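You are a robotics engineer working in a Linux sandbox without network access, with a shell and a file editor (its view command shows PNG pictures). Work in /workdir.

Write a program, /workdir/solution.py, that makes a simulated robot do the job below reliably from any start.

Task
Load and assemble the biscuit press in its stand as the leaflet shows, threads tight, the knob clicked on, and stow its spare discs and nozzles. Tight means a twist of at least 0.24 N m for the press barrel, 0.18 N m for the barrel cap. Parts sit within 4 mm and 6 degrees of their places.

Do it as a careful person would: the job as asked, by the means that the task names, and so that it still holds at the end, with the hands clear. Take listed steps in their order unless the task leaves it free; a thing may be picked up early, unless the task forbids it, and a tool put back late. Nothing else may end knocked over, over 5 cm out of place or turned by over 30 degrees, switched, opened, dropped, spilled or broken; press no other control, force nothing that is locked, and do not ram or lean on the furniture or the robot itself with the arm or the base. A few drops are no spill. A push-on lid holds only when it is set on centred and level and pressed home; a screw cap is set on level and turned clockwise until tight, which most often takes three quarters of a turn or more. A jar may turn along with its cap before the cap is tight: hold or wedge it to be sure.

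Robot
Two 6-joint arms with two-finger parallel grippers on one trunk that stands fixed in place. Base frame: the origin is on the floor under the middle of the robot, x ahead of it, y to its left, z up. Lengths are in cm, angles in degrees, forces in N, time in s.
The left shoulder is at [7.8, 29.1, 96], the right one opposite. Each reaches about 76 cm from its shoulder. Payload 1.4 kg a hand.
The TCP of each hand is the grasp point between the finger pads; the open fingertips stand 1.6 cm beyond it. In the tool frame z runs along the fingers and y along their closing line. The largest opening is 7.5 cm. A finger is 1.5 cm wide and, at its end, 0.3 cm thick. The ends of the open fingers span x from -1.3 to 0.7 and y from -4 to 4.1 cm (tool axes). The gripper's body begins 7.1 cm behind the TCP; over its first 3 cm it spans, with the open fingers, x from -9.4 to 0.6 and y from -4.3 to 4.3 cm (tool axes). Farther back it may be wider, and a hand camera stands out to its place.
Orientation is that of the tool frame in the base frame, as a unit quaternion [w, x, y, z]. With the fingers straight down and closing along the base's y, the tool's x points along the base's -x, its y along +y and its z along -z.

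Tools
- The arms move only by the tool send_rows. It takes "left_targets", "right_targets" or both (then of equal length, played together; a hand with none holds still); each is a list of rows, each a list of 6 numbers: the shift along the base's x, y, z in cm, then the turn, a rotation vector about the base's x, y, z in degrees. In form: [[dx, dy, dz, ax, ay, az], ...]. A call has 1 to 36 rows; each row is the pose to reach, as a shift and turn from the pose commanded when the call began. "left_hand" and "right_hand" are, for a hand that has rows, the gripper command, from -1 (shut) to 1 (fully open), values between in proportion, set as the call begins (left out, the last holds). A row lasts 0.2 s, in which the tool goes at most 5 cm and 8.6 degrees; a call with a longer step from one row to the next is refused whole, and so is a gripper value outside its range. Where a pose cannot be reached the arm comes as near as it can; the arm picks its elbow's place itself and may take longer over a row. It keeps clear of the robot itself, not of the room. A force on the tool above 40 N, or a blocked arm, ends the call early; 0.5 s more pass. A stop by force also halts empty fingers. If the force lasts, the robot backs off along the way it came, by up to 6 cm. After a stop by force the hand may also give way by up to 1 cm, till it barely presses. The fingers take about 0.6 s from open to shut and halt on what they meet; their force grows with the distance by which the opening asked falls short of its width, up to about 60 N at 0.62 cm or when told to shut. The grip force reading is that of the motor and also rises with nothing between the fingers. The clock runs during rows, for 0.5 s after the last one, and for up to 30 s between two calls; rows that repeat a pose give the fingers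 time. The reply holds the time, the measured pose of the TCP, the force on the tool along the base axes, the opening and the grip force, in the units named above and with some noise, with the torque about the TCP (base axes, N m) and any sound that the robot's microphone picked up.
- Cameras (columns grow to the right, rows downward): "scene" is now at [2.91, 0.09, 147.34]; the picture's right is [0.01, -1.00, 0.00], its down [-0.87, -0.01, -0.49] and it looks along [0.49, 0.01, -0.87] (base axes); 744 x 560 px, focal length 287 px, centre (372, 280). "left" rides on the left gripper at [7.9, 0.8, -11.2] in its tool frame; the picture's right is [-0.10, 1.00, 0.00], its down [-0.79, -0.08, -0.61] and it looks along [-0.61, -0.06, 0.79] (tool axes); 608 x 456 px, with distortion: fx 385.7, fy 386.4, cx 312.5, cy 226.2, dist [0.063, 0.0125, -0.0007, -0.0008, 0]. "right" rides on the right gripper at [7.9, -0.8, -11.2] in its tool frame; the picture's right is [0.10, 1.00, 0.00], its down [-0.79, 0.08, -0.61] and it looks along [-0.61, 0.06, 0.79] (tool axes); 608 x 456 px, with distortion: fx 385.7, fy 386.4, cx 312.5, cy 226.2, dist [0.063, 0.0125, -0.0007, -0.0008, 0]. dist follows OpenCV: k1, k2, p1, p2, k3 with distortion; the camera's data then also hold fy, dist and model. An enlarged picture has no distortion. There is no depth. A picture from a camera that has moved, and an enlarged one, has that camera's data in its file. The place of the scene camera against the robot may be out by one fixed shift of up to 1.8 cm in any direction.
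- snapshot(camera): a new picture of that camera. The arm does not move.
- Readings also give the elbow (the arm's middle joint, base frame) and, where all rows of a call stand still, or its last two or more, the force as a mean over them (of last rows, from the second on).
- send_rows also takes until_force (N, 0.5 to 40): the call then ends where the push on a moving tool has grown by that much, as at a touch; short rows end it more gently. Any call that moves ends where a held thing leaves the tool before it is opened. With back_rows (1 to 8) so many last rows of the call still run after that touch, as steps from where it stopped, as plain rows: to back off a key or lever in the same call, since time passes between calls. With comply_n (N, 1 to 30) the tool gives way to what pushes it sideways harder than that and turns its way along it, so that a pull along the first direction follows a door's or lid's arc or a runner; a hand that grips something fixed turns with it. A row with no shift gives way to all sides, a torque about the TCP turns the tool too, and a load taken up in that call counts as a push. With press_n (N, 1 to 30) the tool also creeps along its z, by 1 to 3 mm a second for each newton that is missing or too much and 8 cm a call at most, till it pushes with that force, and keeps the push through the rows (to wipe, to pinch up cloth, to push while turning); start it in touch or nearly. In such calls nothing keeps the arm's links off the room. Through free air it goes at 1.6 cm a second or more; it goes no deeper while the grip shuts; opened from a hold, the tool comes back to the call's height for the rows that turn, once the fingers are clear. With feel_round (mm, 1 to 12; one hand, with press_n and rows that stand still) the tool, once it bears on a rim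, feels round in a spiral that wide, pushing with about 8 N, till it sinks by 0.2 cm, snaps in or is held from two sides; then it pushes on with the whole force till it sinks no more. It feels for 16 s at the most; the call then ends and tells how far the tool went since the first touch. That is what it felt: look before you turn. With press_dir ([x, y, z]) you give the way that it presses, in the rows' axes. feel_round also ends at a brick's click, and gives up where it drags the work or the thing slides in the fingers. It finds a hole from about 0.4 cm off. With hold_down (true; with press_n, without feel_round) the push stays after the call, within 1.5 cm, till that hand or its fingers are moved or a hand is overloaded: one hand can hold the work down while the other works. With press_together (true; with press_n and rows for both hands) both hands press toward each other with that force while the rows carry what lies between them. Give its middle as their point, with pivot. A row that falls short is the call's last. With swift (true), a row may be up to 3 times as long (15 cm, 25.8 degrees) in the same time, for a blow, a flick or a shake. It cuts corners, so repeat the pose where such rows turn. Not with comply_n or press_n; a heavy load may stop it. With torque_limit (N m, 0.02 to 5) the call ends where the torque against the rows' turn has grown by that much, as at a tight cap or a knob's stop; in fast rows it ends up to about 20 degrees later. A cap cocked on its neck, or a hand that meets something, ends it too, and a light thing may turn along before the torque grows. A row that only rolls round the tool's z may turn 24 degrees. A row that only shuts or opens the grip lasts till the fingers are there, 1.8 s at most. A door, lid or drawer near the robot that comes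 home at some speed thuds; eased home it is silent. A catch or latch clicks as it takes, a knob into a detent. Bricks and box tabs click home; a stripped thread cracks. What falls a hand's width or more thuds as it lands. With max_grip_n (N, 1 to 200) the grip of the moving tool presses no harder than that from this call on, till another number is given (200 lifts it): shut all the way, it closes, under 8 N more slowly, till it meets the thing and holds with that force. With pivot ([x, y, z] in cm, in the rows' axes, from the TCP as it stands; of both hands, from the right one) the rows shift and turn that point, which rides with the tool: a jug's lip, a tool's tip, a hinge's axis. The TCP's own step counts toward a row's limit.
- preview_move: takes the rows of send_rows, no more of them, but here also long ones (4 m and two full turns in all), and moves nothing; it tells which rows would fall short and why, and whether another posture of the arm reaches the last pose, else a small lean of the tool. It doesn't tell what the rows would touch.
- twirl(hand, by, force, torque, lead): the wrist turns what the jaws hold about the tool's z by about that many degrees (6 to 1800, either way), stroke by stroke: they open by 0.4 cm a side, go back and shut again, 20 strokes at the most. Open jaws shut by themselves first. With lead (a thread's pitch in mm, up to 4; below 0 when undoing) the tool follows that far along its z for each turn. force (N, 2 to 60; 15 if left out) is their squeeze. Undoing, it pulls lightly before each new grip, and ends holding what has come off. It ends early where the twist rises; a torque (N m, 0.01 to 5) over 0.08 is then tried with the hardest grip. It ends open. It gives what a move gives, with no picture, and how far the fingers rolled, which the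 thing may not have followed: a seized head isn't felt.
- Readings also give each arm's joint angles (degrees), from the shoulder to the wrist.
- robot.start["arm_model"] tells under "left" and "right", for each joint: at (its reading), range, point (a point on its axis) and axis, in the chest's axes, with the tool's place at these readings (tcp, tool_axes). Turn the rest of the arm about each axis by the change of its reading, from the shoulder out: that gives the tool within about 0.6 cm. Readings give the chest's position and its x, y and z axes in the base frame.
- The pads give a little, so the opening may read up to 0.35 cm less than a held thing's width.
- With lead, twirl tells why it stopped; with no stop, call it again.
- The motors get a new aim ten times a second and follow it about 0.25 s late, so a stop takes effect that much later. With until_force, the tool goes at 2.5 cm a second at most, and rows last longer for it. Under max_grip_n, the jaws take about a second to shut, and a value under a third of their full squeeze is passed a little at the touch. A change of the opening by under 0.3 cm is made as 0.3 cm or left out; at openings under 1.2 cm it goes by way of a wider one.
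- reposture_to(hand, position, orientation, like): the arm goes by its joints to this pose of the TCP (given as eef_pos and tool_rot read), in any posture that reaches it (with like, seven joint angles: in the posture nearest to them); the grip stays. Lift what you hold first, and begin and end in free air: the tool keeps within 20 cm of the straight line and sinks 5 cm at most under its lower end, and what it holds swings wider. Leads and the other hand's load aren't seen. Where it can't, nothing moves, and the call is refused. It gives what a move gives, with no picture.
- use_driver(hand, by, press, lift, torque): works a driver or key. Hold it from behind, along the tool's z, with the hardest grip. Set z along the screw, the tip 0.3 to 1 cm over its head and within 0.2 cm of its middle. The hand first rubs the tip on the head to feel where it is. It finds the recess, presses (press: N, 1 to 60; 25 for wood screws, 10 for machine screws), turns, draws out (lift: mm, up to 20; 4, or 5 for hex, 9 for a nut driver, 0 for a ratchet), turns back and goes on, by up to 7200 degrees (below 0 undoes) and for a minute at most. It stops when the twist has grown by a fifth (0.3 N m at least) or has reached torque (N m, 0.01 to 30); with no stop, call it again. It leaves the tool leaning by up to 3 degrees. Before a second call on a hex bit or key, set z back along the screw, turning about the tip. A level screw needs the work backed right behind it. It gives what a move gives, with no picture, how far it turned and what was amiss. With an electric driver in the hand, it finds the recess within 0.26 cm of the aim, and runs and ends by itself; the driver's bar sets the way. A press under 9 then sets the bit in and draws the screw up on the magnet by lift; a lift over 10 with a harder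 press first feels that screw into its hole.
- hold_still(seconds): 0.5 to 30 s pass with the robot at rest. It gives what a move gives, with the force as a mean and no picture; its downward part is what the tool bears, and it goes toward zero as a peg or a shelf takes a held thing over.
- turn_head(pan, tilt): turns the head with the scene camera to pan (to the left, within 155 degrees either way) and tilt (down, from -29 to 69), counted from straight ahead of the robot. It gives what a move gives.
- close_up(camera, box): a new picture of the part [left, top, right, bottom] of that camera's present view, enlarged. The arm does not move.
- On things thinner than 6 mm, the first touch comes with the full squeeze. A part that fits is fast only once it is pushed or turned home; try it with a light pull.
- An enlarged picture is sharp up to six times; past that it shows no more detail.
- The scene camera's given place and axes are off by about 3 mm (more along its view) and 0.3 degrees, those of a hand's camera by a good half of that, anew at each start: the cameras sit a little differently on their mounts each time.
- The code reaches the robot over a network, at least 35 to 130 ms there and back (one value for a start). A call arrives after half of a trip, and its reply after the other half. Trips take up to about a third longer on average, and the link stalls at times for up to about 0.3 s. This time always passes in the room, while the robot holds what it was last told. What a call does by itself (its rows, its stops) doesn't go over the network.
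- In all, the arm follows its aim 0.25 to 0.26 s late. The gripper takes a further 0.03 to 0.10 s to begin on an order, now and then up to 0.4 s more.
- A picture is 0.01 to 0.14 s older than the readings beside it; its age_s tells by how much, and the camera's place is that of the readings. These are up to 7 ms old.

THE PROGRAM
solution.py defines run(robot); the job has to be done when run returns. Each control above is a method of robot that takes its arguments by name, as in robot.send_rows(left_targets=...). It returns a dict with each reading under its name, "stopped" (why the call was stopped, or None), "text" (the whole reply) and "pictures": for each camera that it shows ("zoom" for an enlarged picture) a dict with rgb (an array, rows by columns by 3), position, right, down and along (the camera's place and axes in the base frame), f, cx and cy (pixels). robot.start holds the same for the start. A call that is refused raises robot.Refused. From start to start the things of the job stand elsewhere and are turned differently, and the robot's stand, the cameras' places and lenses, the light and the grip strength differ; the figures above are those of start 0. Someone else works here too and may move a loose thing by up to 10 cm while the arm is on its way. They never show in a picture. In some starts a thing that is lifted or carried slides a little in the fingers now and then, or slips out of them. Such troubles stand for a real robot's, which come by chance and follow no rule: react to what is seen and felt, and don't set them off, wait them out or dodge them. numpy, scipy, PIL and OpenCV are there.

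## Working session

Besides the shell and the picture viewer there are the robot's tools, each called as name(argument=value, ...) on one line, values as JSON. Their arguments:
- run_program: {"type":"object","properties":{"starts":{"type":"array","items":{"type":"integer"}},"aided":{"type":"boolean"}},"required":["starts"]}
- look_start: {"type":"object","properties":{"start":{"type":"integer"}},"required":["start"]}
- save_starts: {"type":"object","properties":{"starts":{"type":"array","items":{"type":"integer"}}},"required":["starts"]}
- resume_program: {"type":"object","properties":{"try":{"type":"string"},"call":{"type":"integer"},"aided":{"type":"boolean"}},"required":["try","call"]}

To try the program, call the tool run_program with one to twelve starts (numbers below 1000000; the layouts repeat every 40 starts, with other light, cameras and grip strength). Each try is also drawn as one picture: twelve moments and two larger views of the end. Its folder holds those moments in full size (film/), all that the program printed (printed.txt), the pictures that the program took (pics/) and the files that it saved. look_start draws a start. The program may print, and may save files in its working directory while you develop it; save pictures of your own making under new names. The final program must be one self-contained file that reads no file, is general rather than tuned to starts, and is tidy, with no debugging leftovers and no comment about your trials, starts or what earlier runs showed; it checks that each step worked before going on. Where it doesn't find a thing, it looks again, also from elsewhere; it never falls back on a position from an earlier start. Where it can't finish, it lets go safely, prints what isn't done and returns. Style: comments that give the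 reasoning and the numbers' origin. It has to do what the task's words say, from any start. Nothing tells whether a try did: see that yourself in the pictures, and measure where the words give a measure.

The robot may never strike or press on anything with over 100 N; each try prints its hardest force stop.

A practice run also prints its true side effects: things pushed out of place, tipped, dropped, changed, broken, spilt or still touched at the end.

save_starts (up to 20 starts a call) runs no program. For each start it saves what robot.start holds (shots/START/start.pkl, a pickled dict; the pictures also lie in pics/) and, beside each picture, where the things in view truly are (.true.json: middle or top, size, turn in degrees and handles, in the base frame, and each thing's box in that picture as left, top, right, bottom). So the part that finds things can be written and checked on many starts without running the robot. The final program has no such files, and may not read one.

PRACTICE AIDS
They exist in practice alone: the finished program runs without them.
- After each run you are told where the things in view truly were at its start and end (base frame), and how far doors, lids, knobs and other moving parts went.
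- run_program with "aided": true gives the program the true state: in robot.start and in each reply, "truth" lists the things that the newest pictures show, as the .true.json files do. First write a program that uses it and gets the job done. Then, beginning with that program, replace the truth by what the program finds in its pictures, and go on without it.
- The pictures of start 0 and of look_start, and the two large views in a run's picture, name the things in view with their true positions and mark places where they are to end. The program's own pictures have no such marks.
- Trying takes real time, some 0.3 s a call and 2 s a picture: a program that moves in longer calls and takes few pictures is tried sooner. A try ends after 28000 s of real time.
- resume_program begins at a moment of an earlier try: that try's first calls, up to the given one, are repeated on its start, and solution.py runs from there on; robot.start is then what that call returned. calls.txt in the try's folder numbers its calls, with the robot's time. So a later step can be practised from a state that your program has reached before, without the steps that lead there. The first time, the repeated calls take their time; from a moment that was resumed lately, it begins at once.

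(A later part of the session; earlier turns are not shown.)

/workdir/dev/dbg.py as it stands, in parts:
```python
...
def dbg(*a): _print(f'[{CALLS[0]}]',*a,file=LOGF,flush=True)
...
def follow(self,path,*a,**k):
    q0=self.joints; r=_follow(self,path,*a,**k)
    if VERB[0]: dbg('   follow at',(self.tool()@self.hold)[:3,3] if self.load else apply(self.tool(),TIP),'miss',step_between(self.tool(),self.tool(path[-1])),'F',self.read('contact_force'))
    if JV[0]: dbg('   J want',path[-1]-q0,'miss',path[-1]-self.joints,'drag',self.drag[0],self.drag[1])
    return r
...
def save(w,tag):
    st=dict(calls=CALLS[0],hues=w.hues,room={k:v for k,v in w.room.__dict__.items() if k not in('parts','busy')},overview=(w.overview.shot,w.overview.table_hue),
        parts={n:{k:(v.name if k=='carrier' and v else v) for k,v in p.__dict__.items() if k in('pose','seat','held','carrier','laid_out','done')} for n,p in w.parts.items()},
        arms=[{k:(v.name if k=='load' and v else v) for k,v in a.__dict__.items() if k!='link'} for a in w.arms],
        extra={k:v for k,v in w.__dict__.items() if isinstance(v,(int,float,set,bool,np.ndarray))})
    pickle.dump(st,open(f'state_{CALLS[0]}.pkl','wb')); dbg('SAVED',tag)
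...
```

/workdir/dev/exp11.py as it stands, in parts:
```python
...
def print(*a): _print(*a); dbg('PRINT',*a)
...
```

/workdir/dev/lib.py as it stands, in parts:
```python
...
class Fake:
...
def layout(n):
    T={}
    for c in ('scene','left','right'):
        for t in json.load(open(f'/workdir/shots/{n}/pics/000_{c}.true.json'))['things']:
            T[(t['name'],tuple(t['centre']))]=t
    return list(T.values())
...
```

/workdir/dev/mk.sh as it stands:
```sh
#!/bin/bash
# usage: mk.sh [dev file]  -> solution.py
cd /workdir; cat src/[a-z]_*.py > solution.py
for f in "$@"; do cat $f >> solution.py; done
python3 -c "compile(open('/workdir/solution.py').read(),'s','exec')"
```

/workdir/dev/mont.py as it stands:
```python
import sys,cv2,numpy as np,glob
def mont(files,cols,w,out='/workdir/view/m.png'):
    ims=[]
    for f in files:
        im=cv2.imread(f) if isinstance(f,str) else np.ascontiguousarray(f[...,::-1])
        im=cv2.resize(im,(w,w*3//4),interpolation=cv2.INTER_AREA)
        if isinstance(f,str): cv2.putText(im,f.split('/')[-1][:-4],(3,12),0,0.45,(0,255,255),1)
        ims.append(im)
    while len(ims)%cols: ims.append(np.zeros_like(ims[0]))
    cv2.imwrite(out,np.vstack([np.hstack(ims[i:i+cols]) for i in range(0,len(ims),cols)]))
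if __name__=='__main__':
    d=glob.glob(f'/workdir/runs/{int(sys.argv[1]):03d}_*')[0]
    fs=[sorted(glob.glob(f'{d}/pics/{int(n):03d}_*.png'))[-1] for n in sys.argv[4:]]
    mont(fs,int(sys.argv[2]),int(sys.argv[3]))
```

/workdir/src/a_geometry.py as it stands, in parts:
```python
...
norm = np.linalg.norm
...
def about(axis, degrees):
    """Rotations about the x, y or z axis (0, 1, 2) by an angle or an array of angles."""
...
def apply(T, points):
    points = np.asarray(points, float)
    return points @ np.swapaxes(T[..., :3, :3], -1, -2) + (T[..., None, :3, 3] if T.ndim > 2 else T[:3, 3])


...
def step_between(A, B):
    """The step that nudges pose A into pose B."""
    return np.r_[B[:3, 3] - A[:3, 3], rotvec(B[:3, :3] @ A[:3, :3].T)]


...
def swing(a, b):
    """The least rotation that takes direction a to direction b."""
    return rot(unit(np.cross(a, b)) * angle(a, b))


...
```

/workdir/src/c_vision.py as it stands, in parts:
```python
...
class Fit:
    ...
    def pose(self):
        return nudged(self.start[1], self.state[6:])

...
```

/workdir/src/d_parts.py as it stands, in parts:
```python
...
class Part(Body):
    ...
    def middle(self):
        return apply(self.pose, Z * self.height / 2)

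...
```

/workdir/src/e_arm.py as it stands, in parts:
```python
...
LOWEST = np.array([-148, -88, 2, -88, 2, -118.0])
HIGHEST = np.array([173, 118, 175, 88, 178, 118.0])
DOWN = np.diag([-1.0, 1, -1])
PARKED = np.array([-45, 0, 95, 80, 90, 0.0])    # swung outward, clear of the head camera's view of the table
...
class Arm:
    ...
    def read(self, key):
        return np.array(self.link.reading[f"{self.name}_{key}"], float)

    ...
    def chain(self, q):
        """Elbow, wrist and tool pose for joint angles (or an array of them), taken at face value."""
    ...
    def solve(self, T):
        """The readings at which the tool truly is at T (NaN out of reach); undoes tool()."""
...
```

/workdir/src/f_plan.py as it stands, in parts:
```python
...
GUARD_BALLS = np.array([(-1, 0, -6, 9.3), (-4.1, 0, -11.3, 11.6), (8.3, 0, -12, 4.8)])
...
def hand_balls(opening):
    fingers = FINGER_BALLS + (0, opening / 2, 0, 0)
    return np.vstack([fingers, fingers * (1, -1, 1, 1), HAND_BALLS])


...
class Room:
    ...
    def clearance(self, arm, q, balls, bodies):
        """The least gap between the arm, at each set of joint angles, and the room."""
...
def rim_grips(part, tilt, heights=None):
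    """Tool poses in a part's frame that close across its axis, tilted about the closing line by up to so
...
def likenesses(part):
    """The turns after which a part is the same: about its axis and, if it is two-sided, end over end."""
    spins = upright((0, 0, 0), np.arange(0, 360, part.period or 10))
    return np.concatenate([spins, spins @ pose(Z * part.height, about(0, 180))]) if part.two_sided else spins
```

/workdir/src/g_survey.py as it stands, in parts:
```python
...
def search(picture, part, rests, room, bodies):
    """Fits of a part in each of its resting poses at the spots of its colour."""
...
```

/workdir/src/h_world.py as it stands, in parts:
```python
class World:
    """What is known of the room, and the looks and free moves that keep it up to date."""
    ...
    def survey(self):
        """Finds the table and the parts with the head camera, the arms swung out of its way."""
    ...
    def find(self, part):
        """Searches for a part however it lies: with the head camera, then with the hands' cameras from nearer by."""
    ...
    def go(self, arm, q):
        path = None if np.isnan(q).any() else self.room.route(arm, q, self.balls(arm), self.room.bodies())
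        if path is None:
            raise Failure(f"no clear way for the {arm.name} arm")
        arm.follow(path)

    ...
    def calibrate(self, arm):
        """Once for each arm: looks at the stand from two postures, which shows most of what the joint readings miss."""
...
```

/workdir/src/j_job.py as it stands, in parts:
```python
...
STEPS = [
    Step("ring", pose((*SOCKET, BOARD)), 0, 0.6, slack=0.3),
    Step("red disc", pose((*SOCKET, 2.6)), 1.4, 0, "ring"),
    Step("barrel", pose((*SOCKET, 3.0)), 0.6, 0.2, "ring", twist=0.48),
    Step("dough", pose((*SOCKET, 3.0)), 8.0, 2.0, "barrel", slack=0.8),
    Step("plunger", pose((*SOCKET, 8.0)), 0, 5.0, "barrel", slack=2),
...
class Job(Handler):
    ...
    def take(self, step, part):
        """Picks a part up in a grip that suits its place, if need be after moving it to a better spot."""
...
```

```bash
cd /workdir && cat > dev/exp16.py <<'E'
def run(robot):
    w=W[0]=Job(robot)
    try: w.survey()
    except Failure as e: dbg('FAIL',e)
    save(w,'survey')
    near=[p for p in w.parts.values() if p.name in('dough','first nozzle','second nozzle') and (p.pose is None or p.middle[0]<19.5)]
    if not near: return
    for a in w.arms: w.calibrate(a)
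    save(w,'cal')
    p=near[0]
    try:
        if p.pose is None: w.find(p); save(w,'found')
        dbg(p.name,p.middle,[a.error for a in w.arms])
        grips,c,_=rim_grips(p,60); tools=((p.pose@likenesses(p)[:36:2])[:,None]@grips[c==0]).reshape(-1,4,4)
        arm=w.arms[1]; w.go(arm,arm.solve(pose((30,-15,92),about(2,0)@DOWN))); q=arm.solve(tools); out=[]
        for T,qq in zip(tools,q):
            if np.isnan(qq).any() or np.minimum(qq-LOWEST,HIGHEST-qq).min()<2: continue
            g=w.room.clearance(arm,qq[None],hand_balls(4),[])[0]
            if g<-9: continue
            start=arm.chain(arm.aim)[2]; rows=[step_between(start,t).tolist() for t in arm.chain(np.linspace(arm.aim,qq,9)[1:])[2]]
            r=robot.preview_move(right_targets=rows); out.append((qq,g,r['text']))
        pickle.dump(out,open('prev.pkl','wb'))
        JV[0]=True
        _pl=Arm.play
        def pl(self,*a,**k):
            r=_pl(self,*a,**k); dbg('   T',[l for l in r['text'].split('\n') if not l.startswith(('left_','right_','chest','head','t:'))],self.read('contact_force')); return r
        Arm.play=pl
        w.take([s for s in STEPS if s.name==p.name][0],p)
    except Exception: dbg(traceback.format_exc())
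E
dev/mk.sh dev/dbg.py dev/exp11.py dev/exp16.py
```

```text
(no output)
```

run_program(starts=[5,19,16,22,30], aided=true)

```text
start 5: the program ran to its end; ended at 67 s after 81 calls; force stops 0; side effects: none; picture: runs/044_start5/film.png
truly, at the start (base frame, cm): press stand middle [38.8, 4.3, 74.9], turned -105.0 degrees; six-sided end ring middle [25.8, 26.6, 73.8], turned -95.0 degrees; pattern disc middle [34.6, -15.8, 75.4], turned -103.0 degrees; pattern disc middle [35.0, -23.3, 76.4], turned -103.0 degrees; pattern disc middle [30.7, -22.4, 76.4], turned -103.0 degrees; chilled dough roll middle [25.6, 9.1, 75.9], turned 85.0 degrees; plunger middle [33.5, 39.2, 77.6], turned 111.0 degrees; piping nozzle middle [18.6, -18.5, 74.9], turned -35.0 degrees; piping nozzle middle [43.5, -22.4, 74.9], turned -3.0 degrees; press barrel middle [36.0, 27.4, 75.3], turned 130.0 degrees; barrel cap middle [48.3, 30.3, 73.7], turned -57.0 degrees; plunger knob middle [22.5, -2.6, 74.4], turned 54.0 degrees; saucer middle [25.6, 9.1, 73.6], turned 85.0 degrees; drying block middle [33.7, -19.5, 74.4], turned -103.0 degrees; leaflet middle [57.9, 4.0, 86.3], turned -90.0 degrees; pineapple biscuit middle [28.2, 53.6, 74.5], turned 170.0 degrees
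truly, at the end (base frame, cm): press stand middle [38.8, 4.3, 74.9], turned -105.0 degrees; six-sided end ring middle [25.8, 26.6, 73.8], turned -95.0 degrees; pattern disc middle [34.6, -15.8, 75.4], turned -103.0 degrees; pattern disc middle [35.0, -23.3, 76.4], turned -103.0 degrees; pattern disc middle [30.7, -22.4, 76.4], turned -103.0 degrees; chilled dough roll middle [25.6, 9.1, 75.9], turned 85.0 degrees; plunger middle [33.5, 39.2, 77.6], turned 111.0 degrees; piping nozzle middle [18.6, -18.5, 74.9], turned -35.0 degrees; piping nozzle middle [43.5, -22.4, 74.9], turned -3.0 degrees; press barrel middle [36.0, 27.4, 75.3], turned 130.0 degrees; barrel cap middle [48.3, 30.3, 73.7], turned -57.0 degrees; plunger knob middle [22.5, -2.6, 74.4], turned 54.0 degrees; drying block middle [33.7, -19.5, 74.4], turned -103.0 degrees; pineapple biscuit middle [22.4, 53.6, 74.5], turned -70.0 degrees; pineapple biscuit middle [28.2, 53.6, 74.5], turned 170.0 degrees; pineapple biscuit middle [22.4, 59.5, 74.5], turned -110.0 degrees

start 19: the program ran to its end; ended at 129 s after 51 calls; force stops 0; side effects: none; picture: runs/044_start19/film.png
truly, at the start (base frame, cm): press stand middle [30.1, -0.8, 74.9], turned -93.0 degrees; six-sided end ring middle [20.1, 13.2, 73.8], turned 3.0 degrees; pattern disc middle [37.1, -16.3, 75.4], turned -91.0 degrees; pattern disc middle [39.0, -23.6, 76.4], turned -91.0 degrees; pattern disc middle [34.6, -23.5, 76.4], turned -91.0 degrees; chilled dough roll middle [17.4, -1.2, 75.9], turned 81.0 degrees; plunger middle [35.2, 14.2, 77.6], turned 5.0 degrees; piping nozzle middle [23.7, -27.6, 74.9], turned 96.0 degrees; piping nozzle middle [19.1, -19.5, 74.9], turned 81.0 degrees; press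 barrel middle [39.1, 23.8, 75.3], turned -81.0 degrees; barrel cap middle [27.9, 27.2, 73.7], turned -177.0 degrees; plunger knob middle [18.0, 24.6, 74.4], turned -145.0 degrees; saucer middle [17.4, -1.2, 73.6], turned 81.0 degrees; drying block middle [37.0, -20.1, 74.4], turned -91.0 degrees; leaflet middle [53.5, -1.0, 86.3], turned -90.0 degrees; pineapple biscuit middle [23.2, 48.6, 74.5], turned 170.0 degrees
truly, at the end (base frame, cm): press stand middle [30.1, -0.8, 74.9], turned -93.0 degrees; six-sided end ring middle [20.1, 13.2, 73.8], turned 3.0 degrees; pattern disc middle [37.1, -16.3, 75.4], turned -91.0 degrees; pattern disc middle [39.0, -23.6, 76.4], turned -91.0 degrees; pattern disc middle [34.6, -23.5, 76.4], turned -91.0 degrees; chilled dough roll middle [17.4, -1.2, 75.9], turned 81.0 degrees; plunger middle [35.2, 14.2, 77.6], turned 5.0 degrees; piping nozzle middle [23.7, -27.6, 74.9], turned 96.0 degrees; piping nozzle middle [19.1, -19.5, 74.9], turned 81.0 degrees; press barrel middle [39.1, 23.8, 75.3], turned -81.0 degrees; barrel cap middle [27.9, 27.2, 73.7], turned -177.0 degrees; plunger knob middle [18.0, 24.6, 74.4], turned -145.0 degrees; drying block middle [37.0, -20.1, 74.4], turned -91.0 degrees; pineapple biscuit middle [23.2, 48.6, 74.5], turned 170.0 degrees; pineapple biscuit middle [23.2, 54.5, 74.5], turned 130.0 degrees; pineapple biscuit middle [17.3, 54.5, 74.5], turned -110.0 degrees

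start 16: the program ran to its end; ended at 8 s after 8 calls; force stops 0; side effects: none; picture: runs/044_start16/film.png
truly, at the start (base frame, cm): press stand middle [39.6, 1.6, 74.9], turned -91.0 degrees; six-sided end ring middle [28.3, 22.8, 73.8], turned -101.0 degrees; pattern disc middle [38.0, -14.8, 75.4], turned -83.0 degrees; pattern disc middle [41.0, -21.8, 76.4], turned -83.0 degrees; pattern disc middle [36.6, -22.3, 76.4], turned -83.0 degrees; chilled dough roll middle [24.9, 12.1, 75.9], turned 106.0 degrees; plunger middle [24.2, -10.4, 77.6], turned 153.0 degrees; piping nozzle middle [26.4, -31.2, 74.9], turned -93.0 degrees; piping nozzle middle [57.5, -27.4, 74.9], turned 76.0 degrees; press barrel middle [24.4, 36.8, 75.3], turned 128.0 degrees; barrel cap middle [40.1, 23.2, 73.7], turned -137.0 degrees; plunger knob middle [34.2, 38.6, 74.4], turned -132.0 degrees; drying block middle [38.5, -18.6, 74.4], turned -83.0 degrees; saucer middle [24.9, 12.1, 73.6], turned 106.0 degrees; leaflet middle [56.1, -1.5, 86.3], turned -90.0 degrees; pineapple biscuit middle [28.2, 48.6, 74.5], turned 170.0 degrees
truly, at the end (base frame, cm): press stand middle [39.6, 1.6, 74.9], turned -91.0 degrees; six-sided end ring middle [28.3, 22.8, 73.8], turned -101.0 degrees; pattern disc middle [38.0, -14.8, 75.4], turned -83.0 degrees; pattern disc middle [41.0, -21.8, 76.4], turned -83.0 degrees; pattern disc middle [36.6, -22.3, 76.4], turned -83.0 degrees; chilled dough roll middle [24.9, 12.1, 75.9], turned 106.0 degrees; plunger middle [24.2, -10.4, 77.6], turned 153.0 degrees; piping nozzle middle [26.4, -31.2, 74.9], turned -93.0 degrees; piping nozzle middle [57.5, -27.4, 74.9], turned 76.0 degrees; press barrel middle [24.4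, 36.8, 75.3], turned 128.0 degrees; barrel cap middle [40.1, 23.2, 73.7], turned -137.0 degrees; plunger knob middle [34.2, 38.6, 74.4], turned -132.0 degrees; pineapple biscuit middle [22.4, 48.6, 74.5], turned -70.0 degrees; pineapple biscuit middle [28.2, 48.6, 74.5], turned 170.0 degrees; pineapple biscuit middle [22.4, 54.5, 74.5], turned -110.0 degrees; pineapple biscuit middle [28.2, 54.5, 74.5], turned 130.0 degrees

start 22: the program ran to its end; ended at 8 s after 8 calls; force stops 0; side effects: none; picture: runs/044_start22/film.png
truly, at the start (base frame, cm): press stand middle [49.0, -7.3, 74.9], turned -77.0 degrees; six-sided end ring middle [66.8, 21.7, 73.8], turned 72.0 degrees; pattern disc middle [51.9, -24.2, 75.4], turned -100.0 degrees; pattern disc middle [52.6, -31.8, 76.4], turned -100.0 degrees; pattern disc middle [48.3, -31.0, 76.4], turned -100.0 degrees; chilled dough roll middle [35.6, 8.5, 75.9], turned 79.0 degrees; plunger middle [44.8, 25.1, 77.6], turned 97.0 degrees; piping nozzle middle [33.9, -32.9, 74.9], turned -75.0 degrees; piping nozzle middle [33.9, -3.1, 74.9], turned 101.0 degrees; press barrel middle [49.8, 10.5, 75.3], turned -30.0 degrees; barrel cap middle [34.5, 19.8, 73.7], turned 52.0 degrees; plunger knob middle [34.0, 30.7, 74.4], turned 125.0 degrees; saucer middle [35.6, 8.5, 73.6], turned 79.0 degrees; drying block middle [51.2, -27.9, 74.4], turned -100.0 degrees; leaflet middle [68.5, -7.6, 86.3], turned -89.0 degrees; pineapple biscuit middle [32.4, 43.6, 74.5], turned -70.0 degrees
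truly, at the end (base frame, cm): press stand middle [49.0, -7.3, 74.9], turned -77.0 degrees; six-sided end ring middle [66.8, 21.7, 73.8], turned 72.0 degrees; pattern disc middle [51.9, -24.2, 75.4], turned -100.0 degrees; pattern disc middle [52.6, -31.8, 76.4], turned -100.0 degrees; pattern disc middle [48.3, -31.0, 76.4], turned -100.0 degrees; chilled dough roll middle [35.6, 8.5, 75.9], turned 79.0 degrees; plunger middle [44.8, 25.1, 77.6], turned 97.0 degrees; piping nozzle middle [33.9, -32.9, 74.9], turned -75.0 degrees; piping nozzle middle [33.9, -3.1, 74.9], turned 101.0 degrees; press barrel middle [49.8, 10.5, 75.3], turned -30.0 degrees; barrel cap middle [34.5, 19.8, 73.7], turned 52.0 degrees; plunger knob middle [34.0, 30.7, 74.4], turned 125.0 degrees; pineapple biscuit middle [32.4, 49.5, 74.5], turned -110.0 degrees; pineapple biscuit middle [32.4, 43.6, 74.5], turned -70.0 degrees; pineapple biscuit middle [32.4, 55.4, 74.5], turned -150.0 degrees; biscuit sheet middle [35.3, 49.5, 73.4], turned -90.0 degrees

start 30: the program ran to its end; ended at 8 s after 8 calls; force stops 0; side effects: none; picture: runs/044_start30/film.png
truly, at the start (base frame, cm): press stand middle [45.5, -7.1, 74.9], turned -90.0 degrees; six-sided end ring middle [38.9, 23.4, 73.8], turned 101.0 degrees; pattern disc middle [52.0, -27.5, 75.4], turned -100.0 degrees; pattern disc middle [52.8, -35.0, 76.4], turned -100.0 degrees; pattern disc middle [48.5, -34.3, 76.4], turned -100.0 degrees; chilled dough roll middle [33.1, 1.9, 75.9], turned 99.0 degrees; plunger middle [43.8, 32.8, 77.6], turned -25.0 degrees; piping nozzle middle [35.3, -6.5, 74.9], turned -48.0 degrees; piping nozzle middle [40.0, -22.1, 74.9], turned 171.0 degrees; press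 barrel middle [41.9, 11.6, 75.3], turned 170.0 degrees; barrel cap middle [49.3, 21.6, 73.7], turned -69.0 degrees; plunger knob middle [63.1, 27.0, 74.4], turned -62.0 degrees; saucer middle [33.1, 1.9, 73.6], turned 99.0 degrees; drying block middle [51.3, -31.2, 74.4], turned -100.0 degrees; pineapple biscuit middle [32.4, 43.6, 74.5], turned -70.0 degrees; pineapple biscuit middle [38.2, 43.6, 74.5], turned 170.0 degrees
truly, at the end (base frame, cm): press stand middle [45.5, -7.1, 74.9], turned -90.0 degrees; six-sided end ring middle [38.9, 23.4, 73.8], turned 101.0 degrees; pattern disc middle [52.0, -27.5, 75.4], turned -100.0 degrees; pattern disc middle [52.8, -35.0, 76.4], turned -100.0 degrees; pattern disc middle [48.5, -34.3, 76.4], turned -100.0 degrees; chilled dough roll middle [33.1, 1.9, 75.9], turned 99.0 degrees; plunger middle [43.8, 32.8, 77.6], turned -25.0 degrees; piping nozzle middle [35.3, -6.5, 74.9], turned -48.0 degrees; piping nozzle middle [40.0, -22.1, 74.9], turned 171.0 degrees; press barrel middle [41.9, 11.6, 75.3], turned 170.0 degrees; barrel cap middle [49.3, 21.6, 73.7], turned -69.0 degrees; plunger knob middle [63.1, 27.0, 74.4], turned -62.0 degrees; pineapple biscuit middle [32.4, 49.5, 74.5], turned -110.0 degrees; pineapple biscuit middle [32.4, 43.6, 74.5], turned -70.0 degrees; pineapple biscuit middle [32.4, 55.4, 74.5], turned -150.0 degrees; biscuit sheet middle [35.3, 49.5, 73.4], turned -90.0 degrees
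```

```bash
cd /workdir && for n in 16 22 30; do cp runs/044_start$n/state_8.pkl surv/$n.pkl; done; python3 dev/plans.py 16 22 30 & 
grep -v -e ' J want' -e '   T \[' -e '  sight' runs/044_start19/dbg.txt | cut -c1-200 | tail -12; echo ----; grep -v -e '  sight' runs/044_start5/dbg.txt | sed 's/  */ /g' | cut -c1-230 | tail -42 | head -30
python3 - <<'E'
import pickle,numpy as np
np.set_printoptions(precision=0,suppress=True)
o=pickle.load(open('/workdir/runs/044_start5/prev.pkl','rb'))
for q,g,t in sorted(o,key=lambda x:-x[1])[:40:2]: print(q,round(g,1),t[:150].replace('\n',' '))
E
wait
```

```text
[22] look_round {'stand': [31, 0, 75], 'drying': [38, -19, 75], 'saucer': None, 'ring': None, 'cap': [29, 28, 74], 'barrel': [40, 25, 76], 'dough': None, 'plunge': [36, 15, 78], 'knob': None, 'red di'
[51] Traceback (most recent call last):
  File "solution.py", line 2013, in run
    if p.pose is None: w.find(p); save(w,'found')
                       ~~~~~~^^^
  File "solution.py", line 1966, in g
    try: r=f(self,*a,**k)
           ~^^^^^^^^^^^^^
  File "solution.py", line 1234, in find
    raise Failure(f"the {part.name} is nowhere to be seen")
<run_path>.Failure: the dough is nowhere to be seen

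----
[8] SAVED survey
[17] SAVED cal
[17] second nozzle [ 17.21 -17.81 74.93] [array([ 0.27, -1.26, 0.96, -1.14, 1.82, 3.89, -1.88, 0.2 , -0.37, 0.08, 0.05, -0.02, 0.17, 0.21, 0.12]), array([ 2.25, -0.63, 0.09, -0.83, 2.1 , -0.42, -0.93, 0.1 , -0.46, 0.03, -0.06, 0.1
[18] Traceback (most recent call last):
 File "solution.py", line 2029, in run
 w.take([s for s in STEPS if s.name==p.name][0],p)
 ~~~~~~^^^^^^^^^^^^^^^^^^^^^^^^^^^^^^^^^^^^^^^^^^^
 File "solution.py", line 1966, in g
 try: r=f(self,*a,**k)
 ~^^^^^^^^^^^^^
 File "solution.py", line 1731, in take
 self.stage(part, target, step.entry + HOVER)
 ~~~~~~~~~~^^^^^^^^^^^^^^^^^^^^^^^^^^^^^^^^^^
 File "solution.py", line 1436, in stage
 raise Failure(f"no hand can take the {part.name} where it lies")
<run_path>.Failure: no hand can take the second nozzle where it lies

[ 37.  43. 120.  48.  84.   8.] 0.2 every row is in reach
[ 12.  35. 137.  31.  67.  41.] 0.2 every row is in reach
[ 45.  50. 112.  57.  90.  -2.] 0.2 right hand would fall short: row 8 (row 8: the arm would meet the robot's body; short by 1.1 cm and 3.0 degrees; no clear posture reaches the last pos
[  1.  38. 142.  26.  59.  47.] 0.2 right hand would fall short: row 8 (row 8: the arm would meet the robot's body; short by 1.0 cm and 4.0 degrees; no clear posture reaches the last pos
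[ 10.  42. 131.  37.  64.  36.] 0.2 every row is in reach
[ 45.  58. 104.  64.  90.  -1.] -0.5 right hand would fall short: row 8 (row 8: the arm would meet the robot's body; short by 0.3 cm and 1.0 degrees; no clear posture reaches the last pos
[ 26.  56. 109.  60.  75.  14.] -0.5 every row is in reach
[  8.  49. 125.  44.  61.  31.] -0.5 every row is in reach
[ 15.  28. 143.  26.  71.  46.] -1.1 right hand would fall short: row 8 (row 8: the arm would meet the robot's body; short by 0.3 cm and 1.0 degrees; no clear posture reaches the last pos
[ 22.  32. 135.  33.  75.  33.] -1.6 every row is in reach
[ 30.  34. 130.  37.  80.  21.] -2.0 every row is in reach
[45. 65. 96. 72. 90. -1.] -2.1 every row is in reach
[ 26.  63. 102.  68.  74.  11.] -2.1 every row is in reach
[  6.  57. 119.  51.  59.  26.] -2.1 every row is in reach
[-13.  50. 144.  21.  45.  45.] -2.1 right hand would fall short: row 8 (row 8: the arm would meet the robot's body; short by 1.7 cm and 10.0 degrees; no clear posture reaches the last po
[ 55.  57. 106.  62.  97.  -9.] -3.6 right hand would fall short: row 7, 8 (row 7: the arm would meet the robot's body; short by 0.8 cm and 3.0 degrees; no clear posture reaches the last 
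[45. 72. 89. 80. 90. -1.] -3.7 every row is in reach
[25. 70. 94. 75. 73.  9.] -3.7 every row is in reach
[  5.  64. 112.  59.  56.  21.] -3.7 every row is in reach
[-15.  58. 137.  29.  41.  37.] -3.7 right hand would fall short: row 8 (row 8: the arm would meet the robot's body; short by 1.2 cm and 8.0 degrees; no clear posture reaches the last pos
16 real l0 r0 l6+l5+l0 (l180) l0 l0 l0 (l180) l0 (l) r1 r1 r4 r1 8s
22 real l4 r0 l6+l5+r0 (r130) r1 l2 l2 (r140) l2 (l) r1 r1 r0 r0 7s
30 real l0 r0 r4+r0 (r170) r1 l1 l2 (r140) l2 (l) r1 r1 r0 r0 4s
```

```bash
cd /workdir && python3 - <<'E'
exec(open('/workdir/dev/lib.py').read())
fs=sorted(glob.glob('/workdir/runs/044_start19/pics/*.png')); fs=[f for f in fs if 'zoom' in f][:2]+[f for f in fs if 'zoom' not in f and 'scene' not in f][-14:][:4]+[f for f in fs if 'right' in f][-7:][:3]
mont(fs,3,440)
for n in range(40):
    l=[(t['name'].split()[-1],t['centre'][:2]) for t in layout(n) if t['centre'][0]<24 and abs(t['centre'][1])<45 and 'biscuit' not in t['name'] and t['name']!='saucer']
    if l: print(n,l)
E
```

```text
3 [('roll', [22.6, -1.0]), ('plunger', [20.2, 13.8]), ('knob', [22.0, -22.5])]
5 [('nozzle', [18.6, -18.5]), ('knob', [22.5, -2.6])]
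19 [('ring', [20.1, 13.2]), ('roll', [17.4, -1.2]), ('nozzle', [23.7, -27.6]), ('nozzle', [19.1, -19.5]), ('knob', [18.0, 24.6])]
31 [('plunger', [21.3, 35.1]), ('nozzle', [20.2, -10.2])]
32 [('nozzle', [23.7, -22.6])]
33 [('ring', [20.9, 34.7]), ('roll', [23.5, 14.1])]
35 [('roll', [22.0, -2.1])]
```

View /workdir/view/m.png

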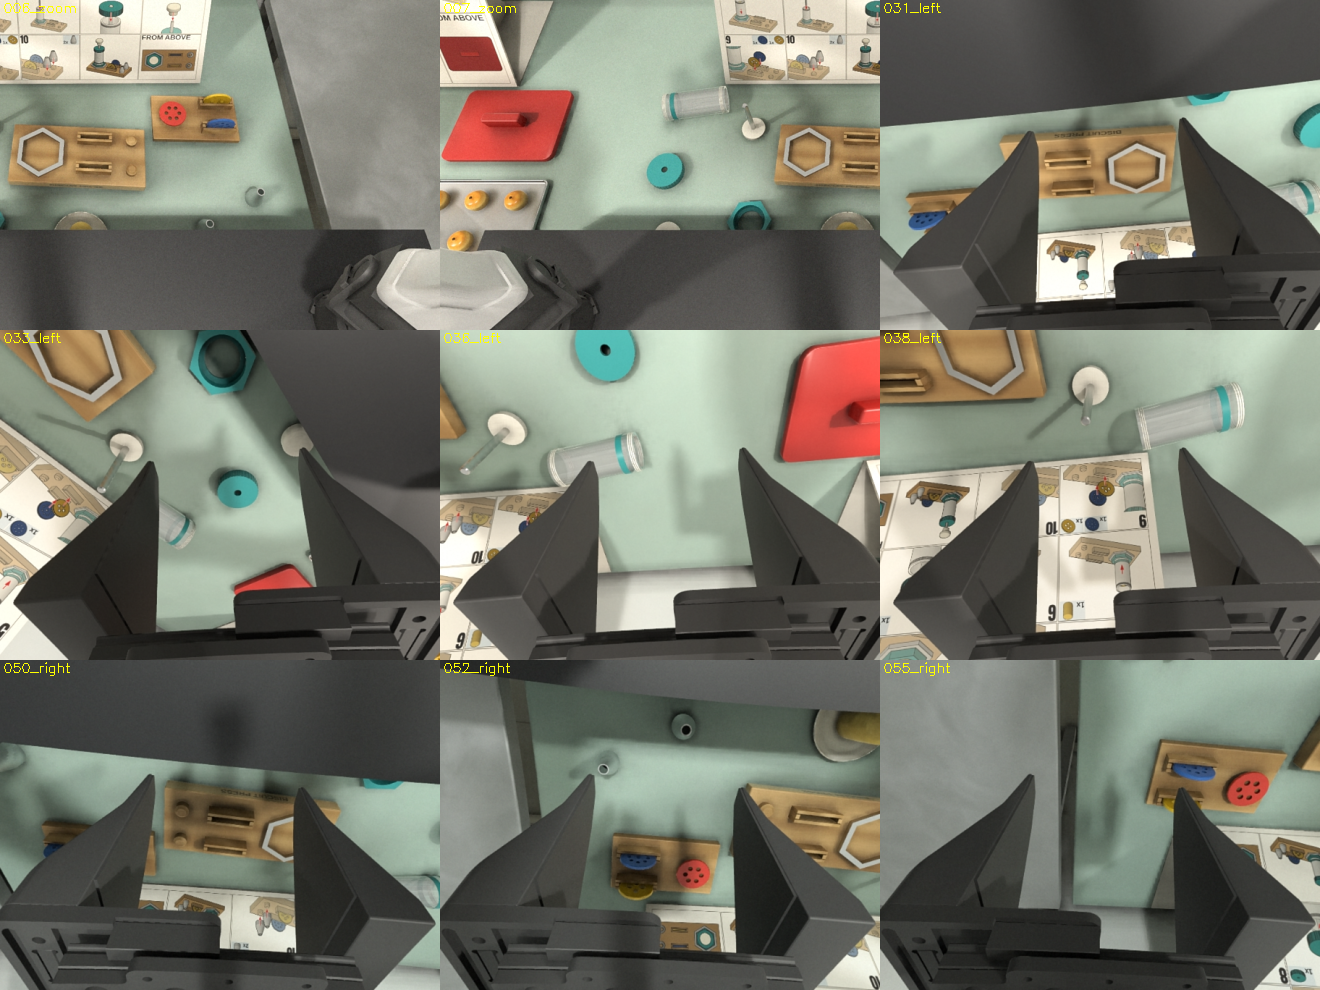

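```bash
cd /workdir && cat > dev/exp17.py <<'E'
import re
def run(robot):
    w=Job(robot); w.room.table=40.0; arm=w.arms[1]; w.arms[0].follow(np.linspace(w.arms[0].joints,PARKED,4)[1:])
    arm.follow([arm.solve(pose((34,-20,92),DOWN))],opening=5.0); rng=np.random.default_rng(1); out=[]; t0=time.time()
    while len(out)<900 and time.time()-t0<420:
        lean=rng.uniform(0,62); h=180+rng.uniform(-85,85) if rng.random()<0.8 else rng.uniform(0,360); d=about(2,h)@about(1,-lean)@(-Z)
        R=swing(-Z,d)@about(2,rng.choice([rng.uniform(0,360),h+180+rng.choice([0,180])+rng.normal(0,10)]))@DOWN
        y,z=rng.uniform(-42,8),rng.choice([rng.uniform(73.5,79),rng.uniform(79,95)],p=[.7,.3])
        xs=np.arange(40,6,-0.3); q=arm.solve(pose(np.c_[xs,0*xs+y,0*xs+z],R))
        ok=~np.isnan(q).any(1); ok[ok]=np.minimum(q[ok]-LOWEST,HIGHEST-q[ok]).min(1)>3
        if ok.sum()<20: continue
        g=np.full(len(q),np.nan); g[ok]=w.room.clearance(arm,q[ok],hand_balls(5),[])
        bad=np.flatnonzero(g<0)
        if not len(bad) or bad[0]<15 or bad[0]+15>len(q): continue
        idx=np.arange(bad[0]-15,bad[0]+15); idx=idx[ok[idx]]
        if len(idx)<20 or np.diff(idx).max()>1: continue
        Q=np.vstack([np.linspace(arm.aim,q[idx[0]],7)[1:-1],q[idx]]); start=arm.chain(arm.aim)[2]
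        try: r=robot.preview_move(right_targets=[step_between(start,t).tolist() for t in arm.chain(Q)[2]])
        except Exception as e: continue
        out.append((Q,r['text']))
    pickle.dump(out,open('prev.pkl','wb'))
E
dev/mk.sh dev/dbg.py dev/exp17.py
```

```text
(no output)
```

run_program(starts=[19], aided=true)

```text
start 19: the program ran to its end; ended at 51 s after 902 calls; force stops 0; side effects: none; picture: runs/045_start19/film.png
truly, at the start (base frame, cm): press stand middle [30.1, -0.8, 74.9], turned -93.0 degrees; six-sided end ring middle [20.1, 13.2, 73.8], turned 3.0 degrees; pattern disc middle [37.1, -16.3, 75.4], turned -91.0 degrees; pattern disc middle [39.0, -23.6, 76.4], turned -91.0 degrees; pattern disc middle [34.6, -23.5, 76.4], turned -91.0 degrees; chilled dough roll middle [17.4, -1.2, 75.9], turned 81.0 degrees; plunger middle [35.2, 14.2, 77.6], turned 5.0 degrees; piping nozzle middle [23.7, -27.6, 74.9], turned 96.0 degrees; piping nozzle middle [19.1, -19.5, 74.9], turned 81.0 degrees; press barrel middle [39.1, 23.8, 75.3], turned -81.0 degrees; barrel cap middle [27.9, 27.2, 73.7], turned -177.0 degrees; plunger knob middle [18.0, 24.6, 74.4], turned -145.0 degrees; saucer middle [17.4, -1.2, 73.6], turned 81.0 degrees; drying block middle [37.0, -20.1, 74.4], turned -91.0 degrees; leaflet middle [53.5, -1.0, 86.3], turned -90.0 degrees; pineapple biscuit middle [23.2, 48.6, 74.5], turned 170.0 degrees
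truly, at the end (base frame, cm): press stand middle [30.1, -0.8, 74.9], turned -93.0 degrees; six-sided end ring middle [20.1, 13.2, 73.8], turned 3.0 degrees; pattern disc middle [37.1, -16.3, 75.4], turned -91.0 degrees; pattern disc middle [39.0, -23.6, 76.4], turned -91.0 degrees; pattern disc middle [34.6, -23.5, 76.4], turned -91.0 degrees; chilled dough roll middle [17.4, -1.2, 75.9], turned 81.0 degrees; plunger middle [35.2, 14.2, 77.6], turned 5.0 degrees; piping nozzle middle [23.7, -27.6, 74.9], turned 96.0 degrees; piping nozzle middle [19.1, -19.5, 74.9], turned 81.0 degrees; press barrel middle [39.1, 23.8, 75.3], turned -81.0 degrees; barrel cap middle [27.9, 27.2, 73.7], turned -177.0 degrees; plunger knob middle [18.0, 24.6, 74.4], turned -145.0 degrees; drying block middle [37.0, -20.1, 74.4], turned -91.0 degrees; pineapple biscuit middle [23.2, 48.6, 74.5], turned 170.0 degrees; pineapple biscuit middle [23.2, 54.5, 74.5], turned 130.0 degrees; leaflet middle [53.5, -1.0, 86.3], turned -90.0 degrees
```

```bash
cd /workdir && python3 - <<'E'
import pickle,re,collections
o=pickle.load(open('/workdir/runs/045_start19/prev.pkl','rb')); print(len(o))
print(collections.Counter(re.sub(r'[\d\.]+(, \d+)*','N',t)[:170] for Q,t in o).most_common(6)); print(o[0][1])
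E
```

```text
900
[("right hand would fall short: row N (row N: the arm would meet the robot's body; short by N cm and N degrees; no clear posture reaches the last pose from here; it does wit", 436), ("right hand would fall short: row N (row N: the arm would meet the robot's body; short by N cm and N degrees; no clear posture reaches the last pose from here)", 357), ('every row is in reach', 107)]
right hand would fall short: row 22, 23, 24, 25, 26, 27, 28, 29, 30, 31, 32, 33, 34, 35 (row 22: the arm would meet the robot's body; short by 0.5 cm and 0.0 degrees; no clear posture reaches the last pose from here; it does with the tool turned by [-15.0, 25.0, 7.0] degrees about the base axes)
```

```bash
cd /workdir && cat > dev/guard.py <<'E'
exec(open('/workdir/dev/lib.py').read())
import re
from scipy.optimize import least_squares
o=pickle.load(open('/workdir/runs/045_start19/prev.pkl','rb')); arm=World(Fake(19)).arms[1]
B,FREE=[],[]
for Q,t in o:
    m=re.search(r'\(row (\d+): (.*?); short by ([\d.]+) cm and ([\d.]+) deg',t)
    if not m: FREE.append(Q[-1]); continue
    k=int(m[1])-1
    if k<7: continue
    s=min(float(m[3])/0.3,2); B.append(Q[k]+(Q[k-1]-Q[k])*s)
B,FREE=np.array(B),np.array(FREE); print(len(B),len(FREE))
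def old(q):
    own=apply(arm.chain(q)[2],GUARD_BALLS[:,:3])-arm.base
    a=np.hypot(np.maximum(own[...,0]-8,0),own[...,2]+10); b=np.hypot(np.maximum(norm(own[...,:2],axis=-1)-5,0),np.maximum(np.abs(own[...,2]+5)-2,0))
    return (np.minimum(a,b)-GUARD_BALLS[:,3]).min(1)
TB,TF=arm.chain(B)[2],arm.chain(FREE)[2]
def parts(p,T,n):
    balls=p[:3*n].reshape(n,3); own=apply(T,np.c_[balls[:,0],0*balls[:,0],balls[:,1]])-arm.base; zc,zh,tr,tz,th=p[3*n:]
    a=np.hypot(np.maximum(own[...,0]-10,0),np.maximum(np.abs(own[...,2]-zc)-abs(zh),0))
    b=np.hypot(np.maximum(norm(own[...,:2],axis=-1)-tr,0),np.maximum(np.abs(own[...,2]-tz)-abs(th),0))
    return np.c_[a-balls[:,2],b-balls[:,2]]
if __name__=='__main__':
    print('old',np.percentile(old(B),[1,5,25,50,75,95,99]))
    rng=np.random.default_rng(0)
    for n in (3,4,5):
        best=None
        for trial in range(8):
            p=np.r_[(np.array([(-1,-6,7.3),(-4.1,-11.3,9.6),(8.3,-12,2.8),(0,0,3),(-4,-20,6)])[:n]+rng.normal(0,1.2,(n,3))).ravel(),-10,1,6,-5,2]
            r=least_squares(lambda p:np.r_[parts(p,TB,n).min(1),np.minimum(parts(p,TF,n).min(1),0)],p,loss='soft_l1',f_scale=0.15)
            if best is None or r.cost<best.cost: best=r
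        g=parts(best.x,TB,n); print(n,best.x[:3*n].reshape(n,3).round(2).tolist(),best.x[3*n:],np.bincount(g.argmin(1)),np.percentile(g.min(1),[1,5,25,50,75,95,99]))
E
python3 dev/guard.py
```

```text
792 107
old [-3.58 -2.99 -2.05 -1.36 -0.54  0.81  1.6 ]
3 [[-2.38, -3.83, 5.68], [-5.57, -7.26, 6.29], [7.99, -12.2, 2.63]] [-13.26  -2.22   6.     1.09   2.88] [460 173 104  32   9  14] [-1.73 -1.08 -0.36  0.04  0.35  1.16  1.58]
4 [[-5.39, -10.96, 5.4], [123.61, 28.86, -0.0], [-8.16, 285.71, 0.0], [-1.47, 7.97, -6.28]] [-39741.9  -39734.26    -19.51    -33.14     48.28] [ 35  78 679] [-0.09 -0.   -0.   -0.   -0.    0.    1.23]
5 [[-2.8, -6.12, 6.19], [-5.68, -6.81, 6.19], [7.76, -11.82, 3.03], [-1.27, -0.71, 4.17], [-6.07, -17.77, 2.71]] [-13.55   1.62   5.92   0.21   2.1 ] [314 150  96 173   4  27   5  14   9] [-1.63 -0.94 -0.31  0.04  0.29  0.67  1.07]
```

```bash
cd /workdir && cat > /tmp/a.py <<'E'
import sys; A=sys.argv[1:]
exec(open('/workdir/dev/guard.py').read().split("if __name__")[0])
def parts(p,T,n):
    b=p[:4*n].reshape(n,4); b=np.vstack([b,b*(1,-1,1,1)]); own=apply(T,b[:,:3])-arm.base; zc,zh,tr,tz,th=p[4*n:]
    a=np.hypot(np.maximum(own[...,0]-10,0),np.maximum(np.abs(own[...,2]-zc)-abs(zh),0))
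    t=np.hypot(np.maximum(norm(own[...,:2],axis=-1)-tr,0),np.maximum(np.abs(own[...,2]-tz)-abs(th),0))
    return np.c_[a-b[:,3],t-b[:,3]]
rng=np.random.default_rng(int(A[0]))
init=np.array([(-2,1.5,-7,5),(-6,1.5,-8,5),(8,.5,-12,2.8),(-1,1,-1.5,3.5),(-4.4,.5,-14,5),(-4,1,-3.5,4),(-4.4,0.5,-19,4),(0,1,1,2)])
for n in map(int,A[1:]):
    best=None
    for trial in range(5):
        p=np.r_[(init[:n]+rng.normal(0,0.7,(n,4))).ravel(),-13,2,6,0,2]; lo=np.r_[np.tile([-14,0,-26,0.5],n),-20,0,3,-10,0]; hi=np.r_[np.tile([12,8,3,12],n),-6,8,10,8,10]
        r=least_squares(lambda p:np.r_[parts(p,TB,n).min(1),np.minimum(parts(p,TF,n).min(1),0)],np.clip(p,lo+.01,hi-.01),bounds=(lo,hi),loss='soft_l1',f_scale=0.15,max_nfev=80)
        if best is None or r.cost<best.cost: best=r
    g=parts(best.x,TB,n); k=g.argmin(1); print(n,best.x[:4*n].reshape(n,4).round(1).tolist(),best.x[4*n:],np.bincount(k%n),(k>=2*n).sum(),np.percentile(g.min(1),[1,5,25,50,75,95,99]),flush=True)
E
python3 /tmp/a.py 0 4 6 & python3 /tmp/a.py 1 5 8; wait
```

```text
792 107
4 [[-0.2, 3.6, -5.1, 1.9], [-7.6, 2.9, -6.3, 2.9], [8.4, 0.7, -12.2, 1.9], [-0.3, 2.1, 0.1, 1.9]] [-13.45   2.99   6.33  -0.21   1.88] [317 179 106 190] 54 [-1.   -0.49 -0.14  0.01  0.14  0.48  1.56]
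792 107
5 [[-0.2, 3.6, -5.1, 1.9], [-7.8, 3.3, -6.1, 2.5], [8.4, 0.7, -12.3, 1.9], [-0.3, 2.1, 0.1, 1.9], [-6.6, 2.7, -18.0, 0.5]] [-13.45   3.02   6.32  -0.18   1.96] [319 171 107 191   4] 55 [-0.99 -0.47 -0.13  0.01  0.14  0.47  1.05]
6 [[-0.0, 4.1, -5.5, 1.5], [-8.1, 3.6, -6.1, 2.1], [8.4, 0.8, -12.2, 1.9], [-0.0, 2.4, 0.9, 1.3], [-6.6, 2.7, -18.0, 0.5], [-1.4, 1.8, -2.4, 2.9]] [-13.46   3.     6.31  -0.26   1.92] [264 157 106 127   4 134] 53 [-1.   -0.38 -0.09  0.    0.1   0.4   1.1 ]
8 [[-0.0, 4.0, -5.5, 1.5], [-8.5, 4.0, -5.7, 1.6], [8.4, 0.5, -12.3, 2.0], [-0.1, 3.1, -2.5, 1.5], [-3.4, 0.2, -10.5, 2.4], [-3.7, 0.8, -5.9, 4.8], [-8.0, 0.3, -19.5, 0.6], [-0.1, 2.4, 0.8, 1.4]] [-13.44   2.95   6.22   0.95   3.12] [257 141 107 105   0  46   5 131] 56 [-0.95 -0.34 -0.09  0.    0.09  0.38  0.69]
```

```bash
cd /workdir && cat > /tmp/a.py <<'E'
exec(open('/workdir/dev/guard.py').read().split("if __name__")[0])
def gaps(T,b):
    own=apply(T,b[:,:3])-arm.base
    a=np.hypot(np.maximum(own[...,0]-10,0),np.maximum(np.abs(own[...,2]+13.45)-3,0))
    t=np.hypot(np.maximum(norm(own[...,:2],axis=-1)-6.3,0),np.maximum(np.abs(own[...,2]+0.2)-2,0))
    return np.c_[a-b[:,3],t-b[:,3]]
b=hand_balls(5); g=gaps(TB,b); k=g.argmin(1); m=g.min(1); print(np.percentile(m,[1,5,25,50,75,95,99]))
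for i in np.unique(k):
    if (k==i).sum()>5: print(i//len(b),b[i%len(b)],(k==i).sum(),np.percentile(m[k==i],[5,50,95]))
E
python3 /tmp/a.py
```

```text
792 107
[-2.   -1.64  0.08  0.45  0.6   1.16  1.77]
0 [0.55 2.64 1.45 0.16] 30 [0.41 0.48 0.54]
0 [-0.6   2.64  1.45  0.16] 16 [0.42 0.5  1.12]
0 [0.45 2.7  0.6  0.25] 9 [0.38 0.49 0.53]
0 [ 0.35  2.8  -0.6   0.35] 9 [0.48 0.53 0.6 ]
0 [-2.    2.8  -0.6   0.35] 9 [0.47 0.59 1.29]
0 [ 0.1  3.2 -2.4  0.7] 30 [0.4  0.52 0.78]
0 [-0.3  3.6 -4.8  1.1] 40 [0.43 0.63 0.85]
0 [-4.5  3.4 -4.8  1.1] 16 [0.88 1.19 1.96]
0 [ 0.55 -2.64  1.45  0.16] 34 [0.35 0.45 0.54]
0 [-0.6  -2.64  1.45  0.16] 9 [0.44 0.51 1.67]
0 [ 0.45 -2.7   0.6   0.25] 9 [0.43 0.45 0.56]
0 [ 0.35 -2.8  -0.6   0.35] 13 [0.39 0.49 0.63]
0 [ 0.1 -3.2 -2.4  0.7] 37 [0.34 0.52 0.71]
0 [-0.3 -3.6 -4.8  1.1] 33 [0.44 0.6  0.82]
0 [-7.7  2.8 -8.9  2.6] 6 [-0.37 -0.1   0.26]
0 [-4.4  2.8 -8.9  2.6] 6 [0.67 0.71 1.34]
0 [-9.2 -4.2 -7.4  1. ] 22 [-0.99  0.34  1.03]
0 [-9.2  4.2 -7.4  1. ] 99 [-0.14  0.47  1.69]
0 [ 0.4 -4.2 -7.4  1. ] 49 [-0.23  0.3   0.62]
0 [ 0.4  4.2 -7.4  1. ] 63 [0.16 0.47 0.75]
0 [  8.7   0.  -12.3   3.4] 145 [-1.98 -1.07  0.26]
1 [ 0.1  3.2 -2.4  0.7] 6 [0.02 0.38 2.08]
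1 [-0.3  3.6 -4.8  1.1] 7 [0.2  0.49 0.65]
1 [  8.7   0.  -12.3   3.4] 20 [-1.69 -0.7   0.74]
```

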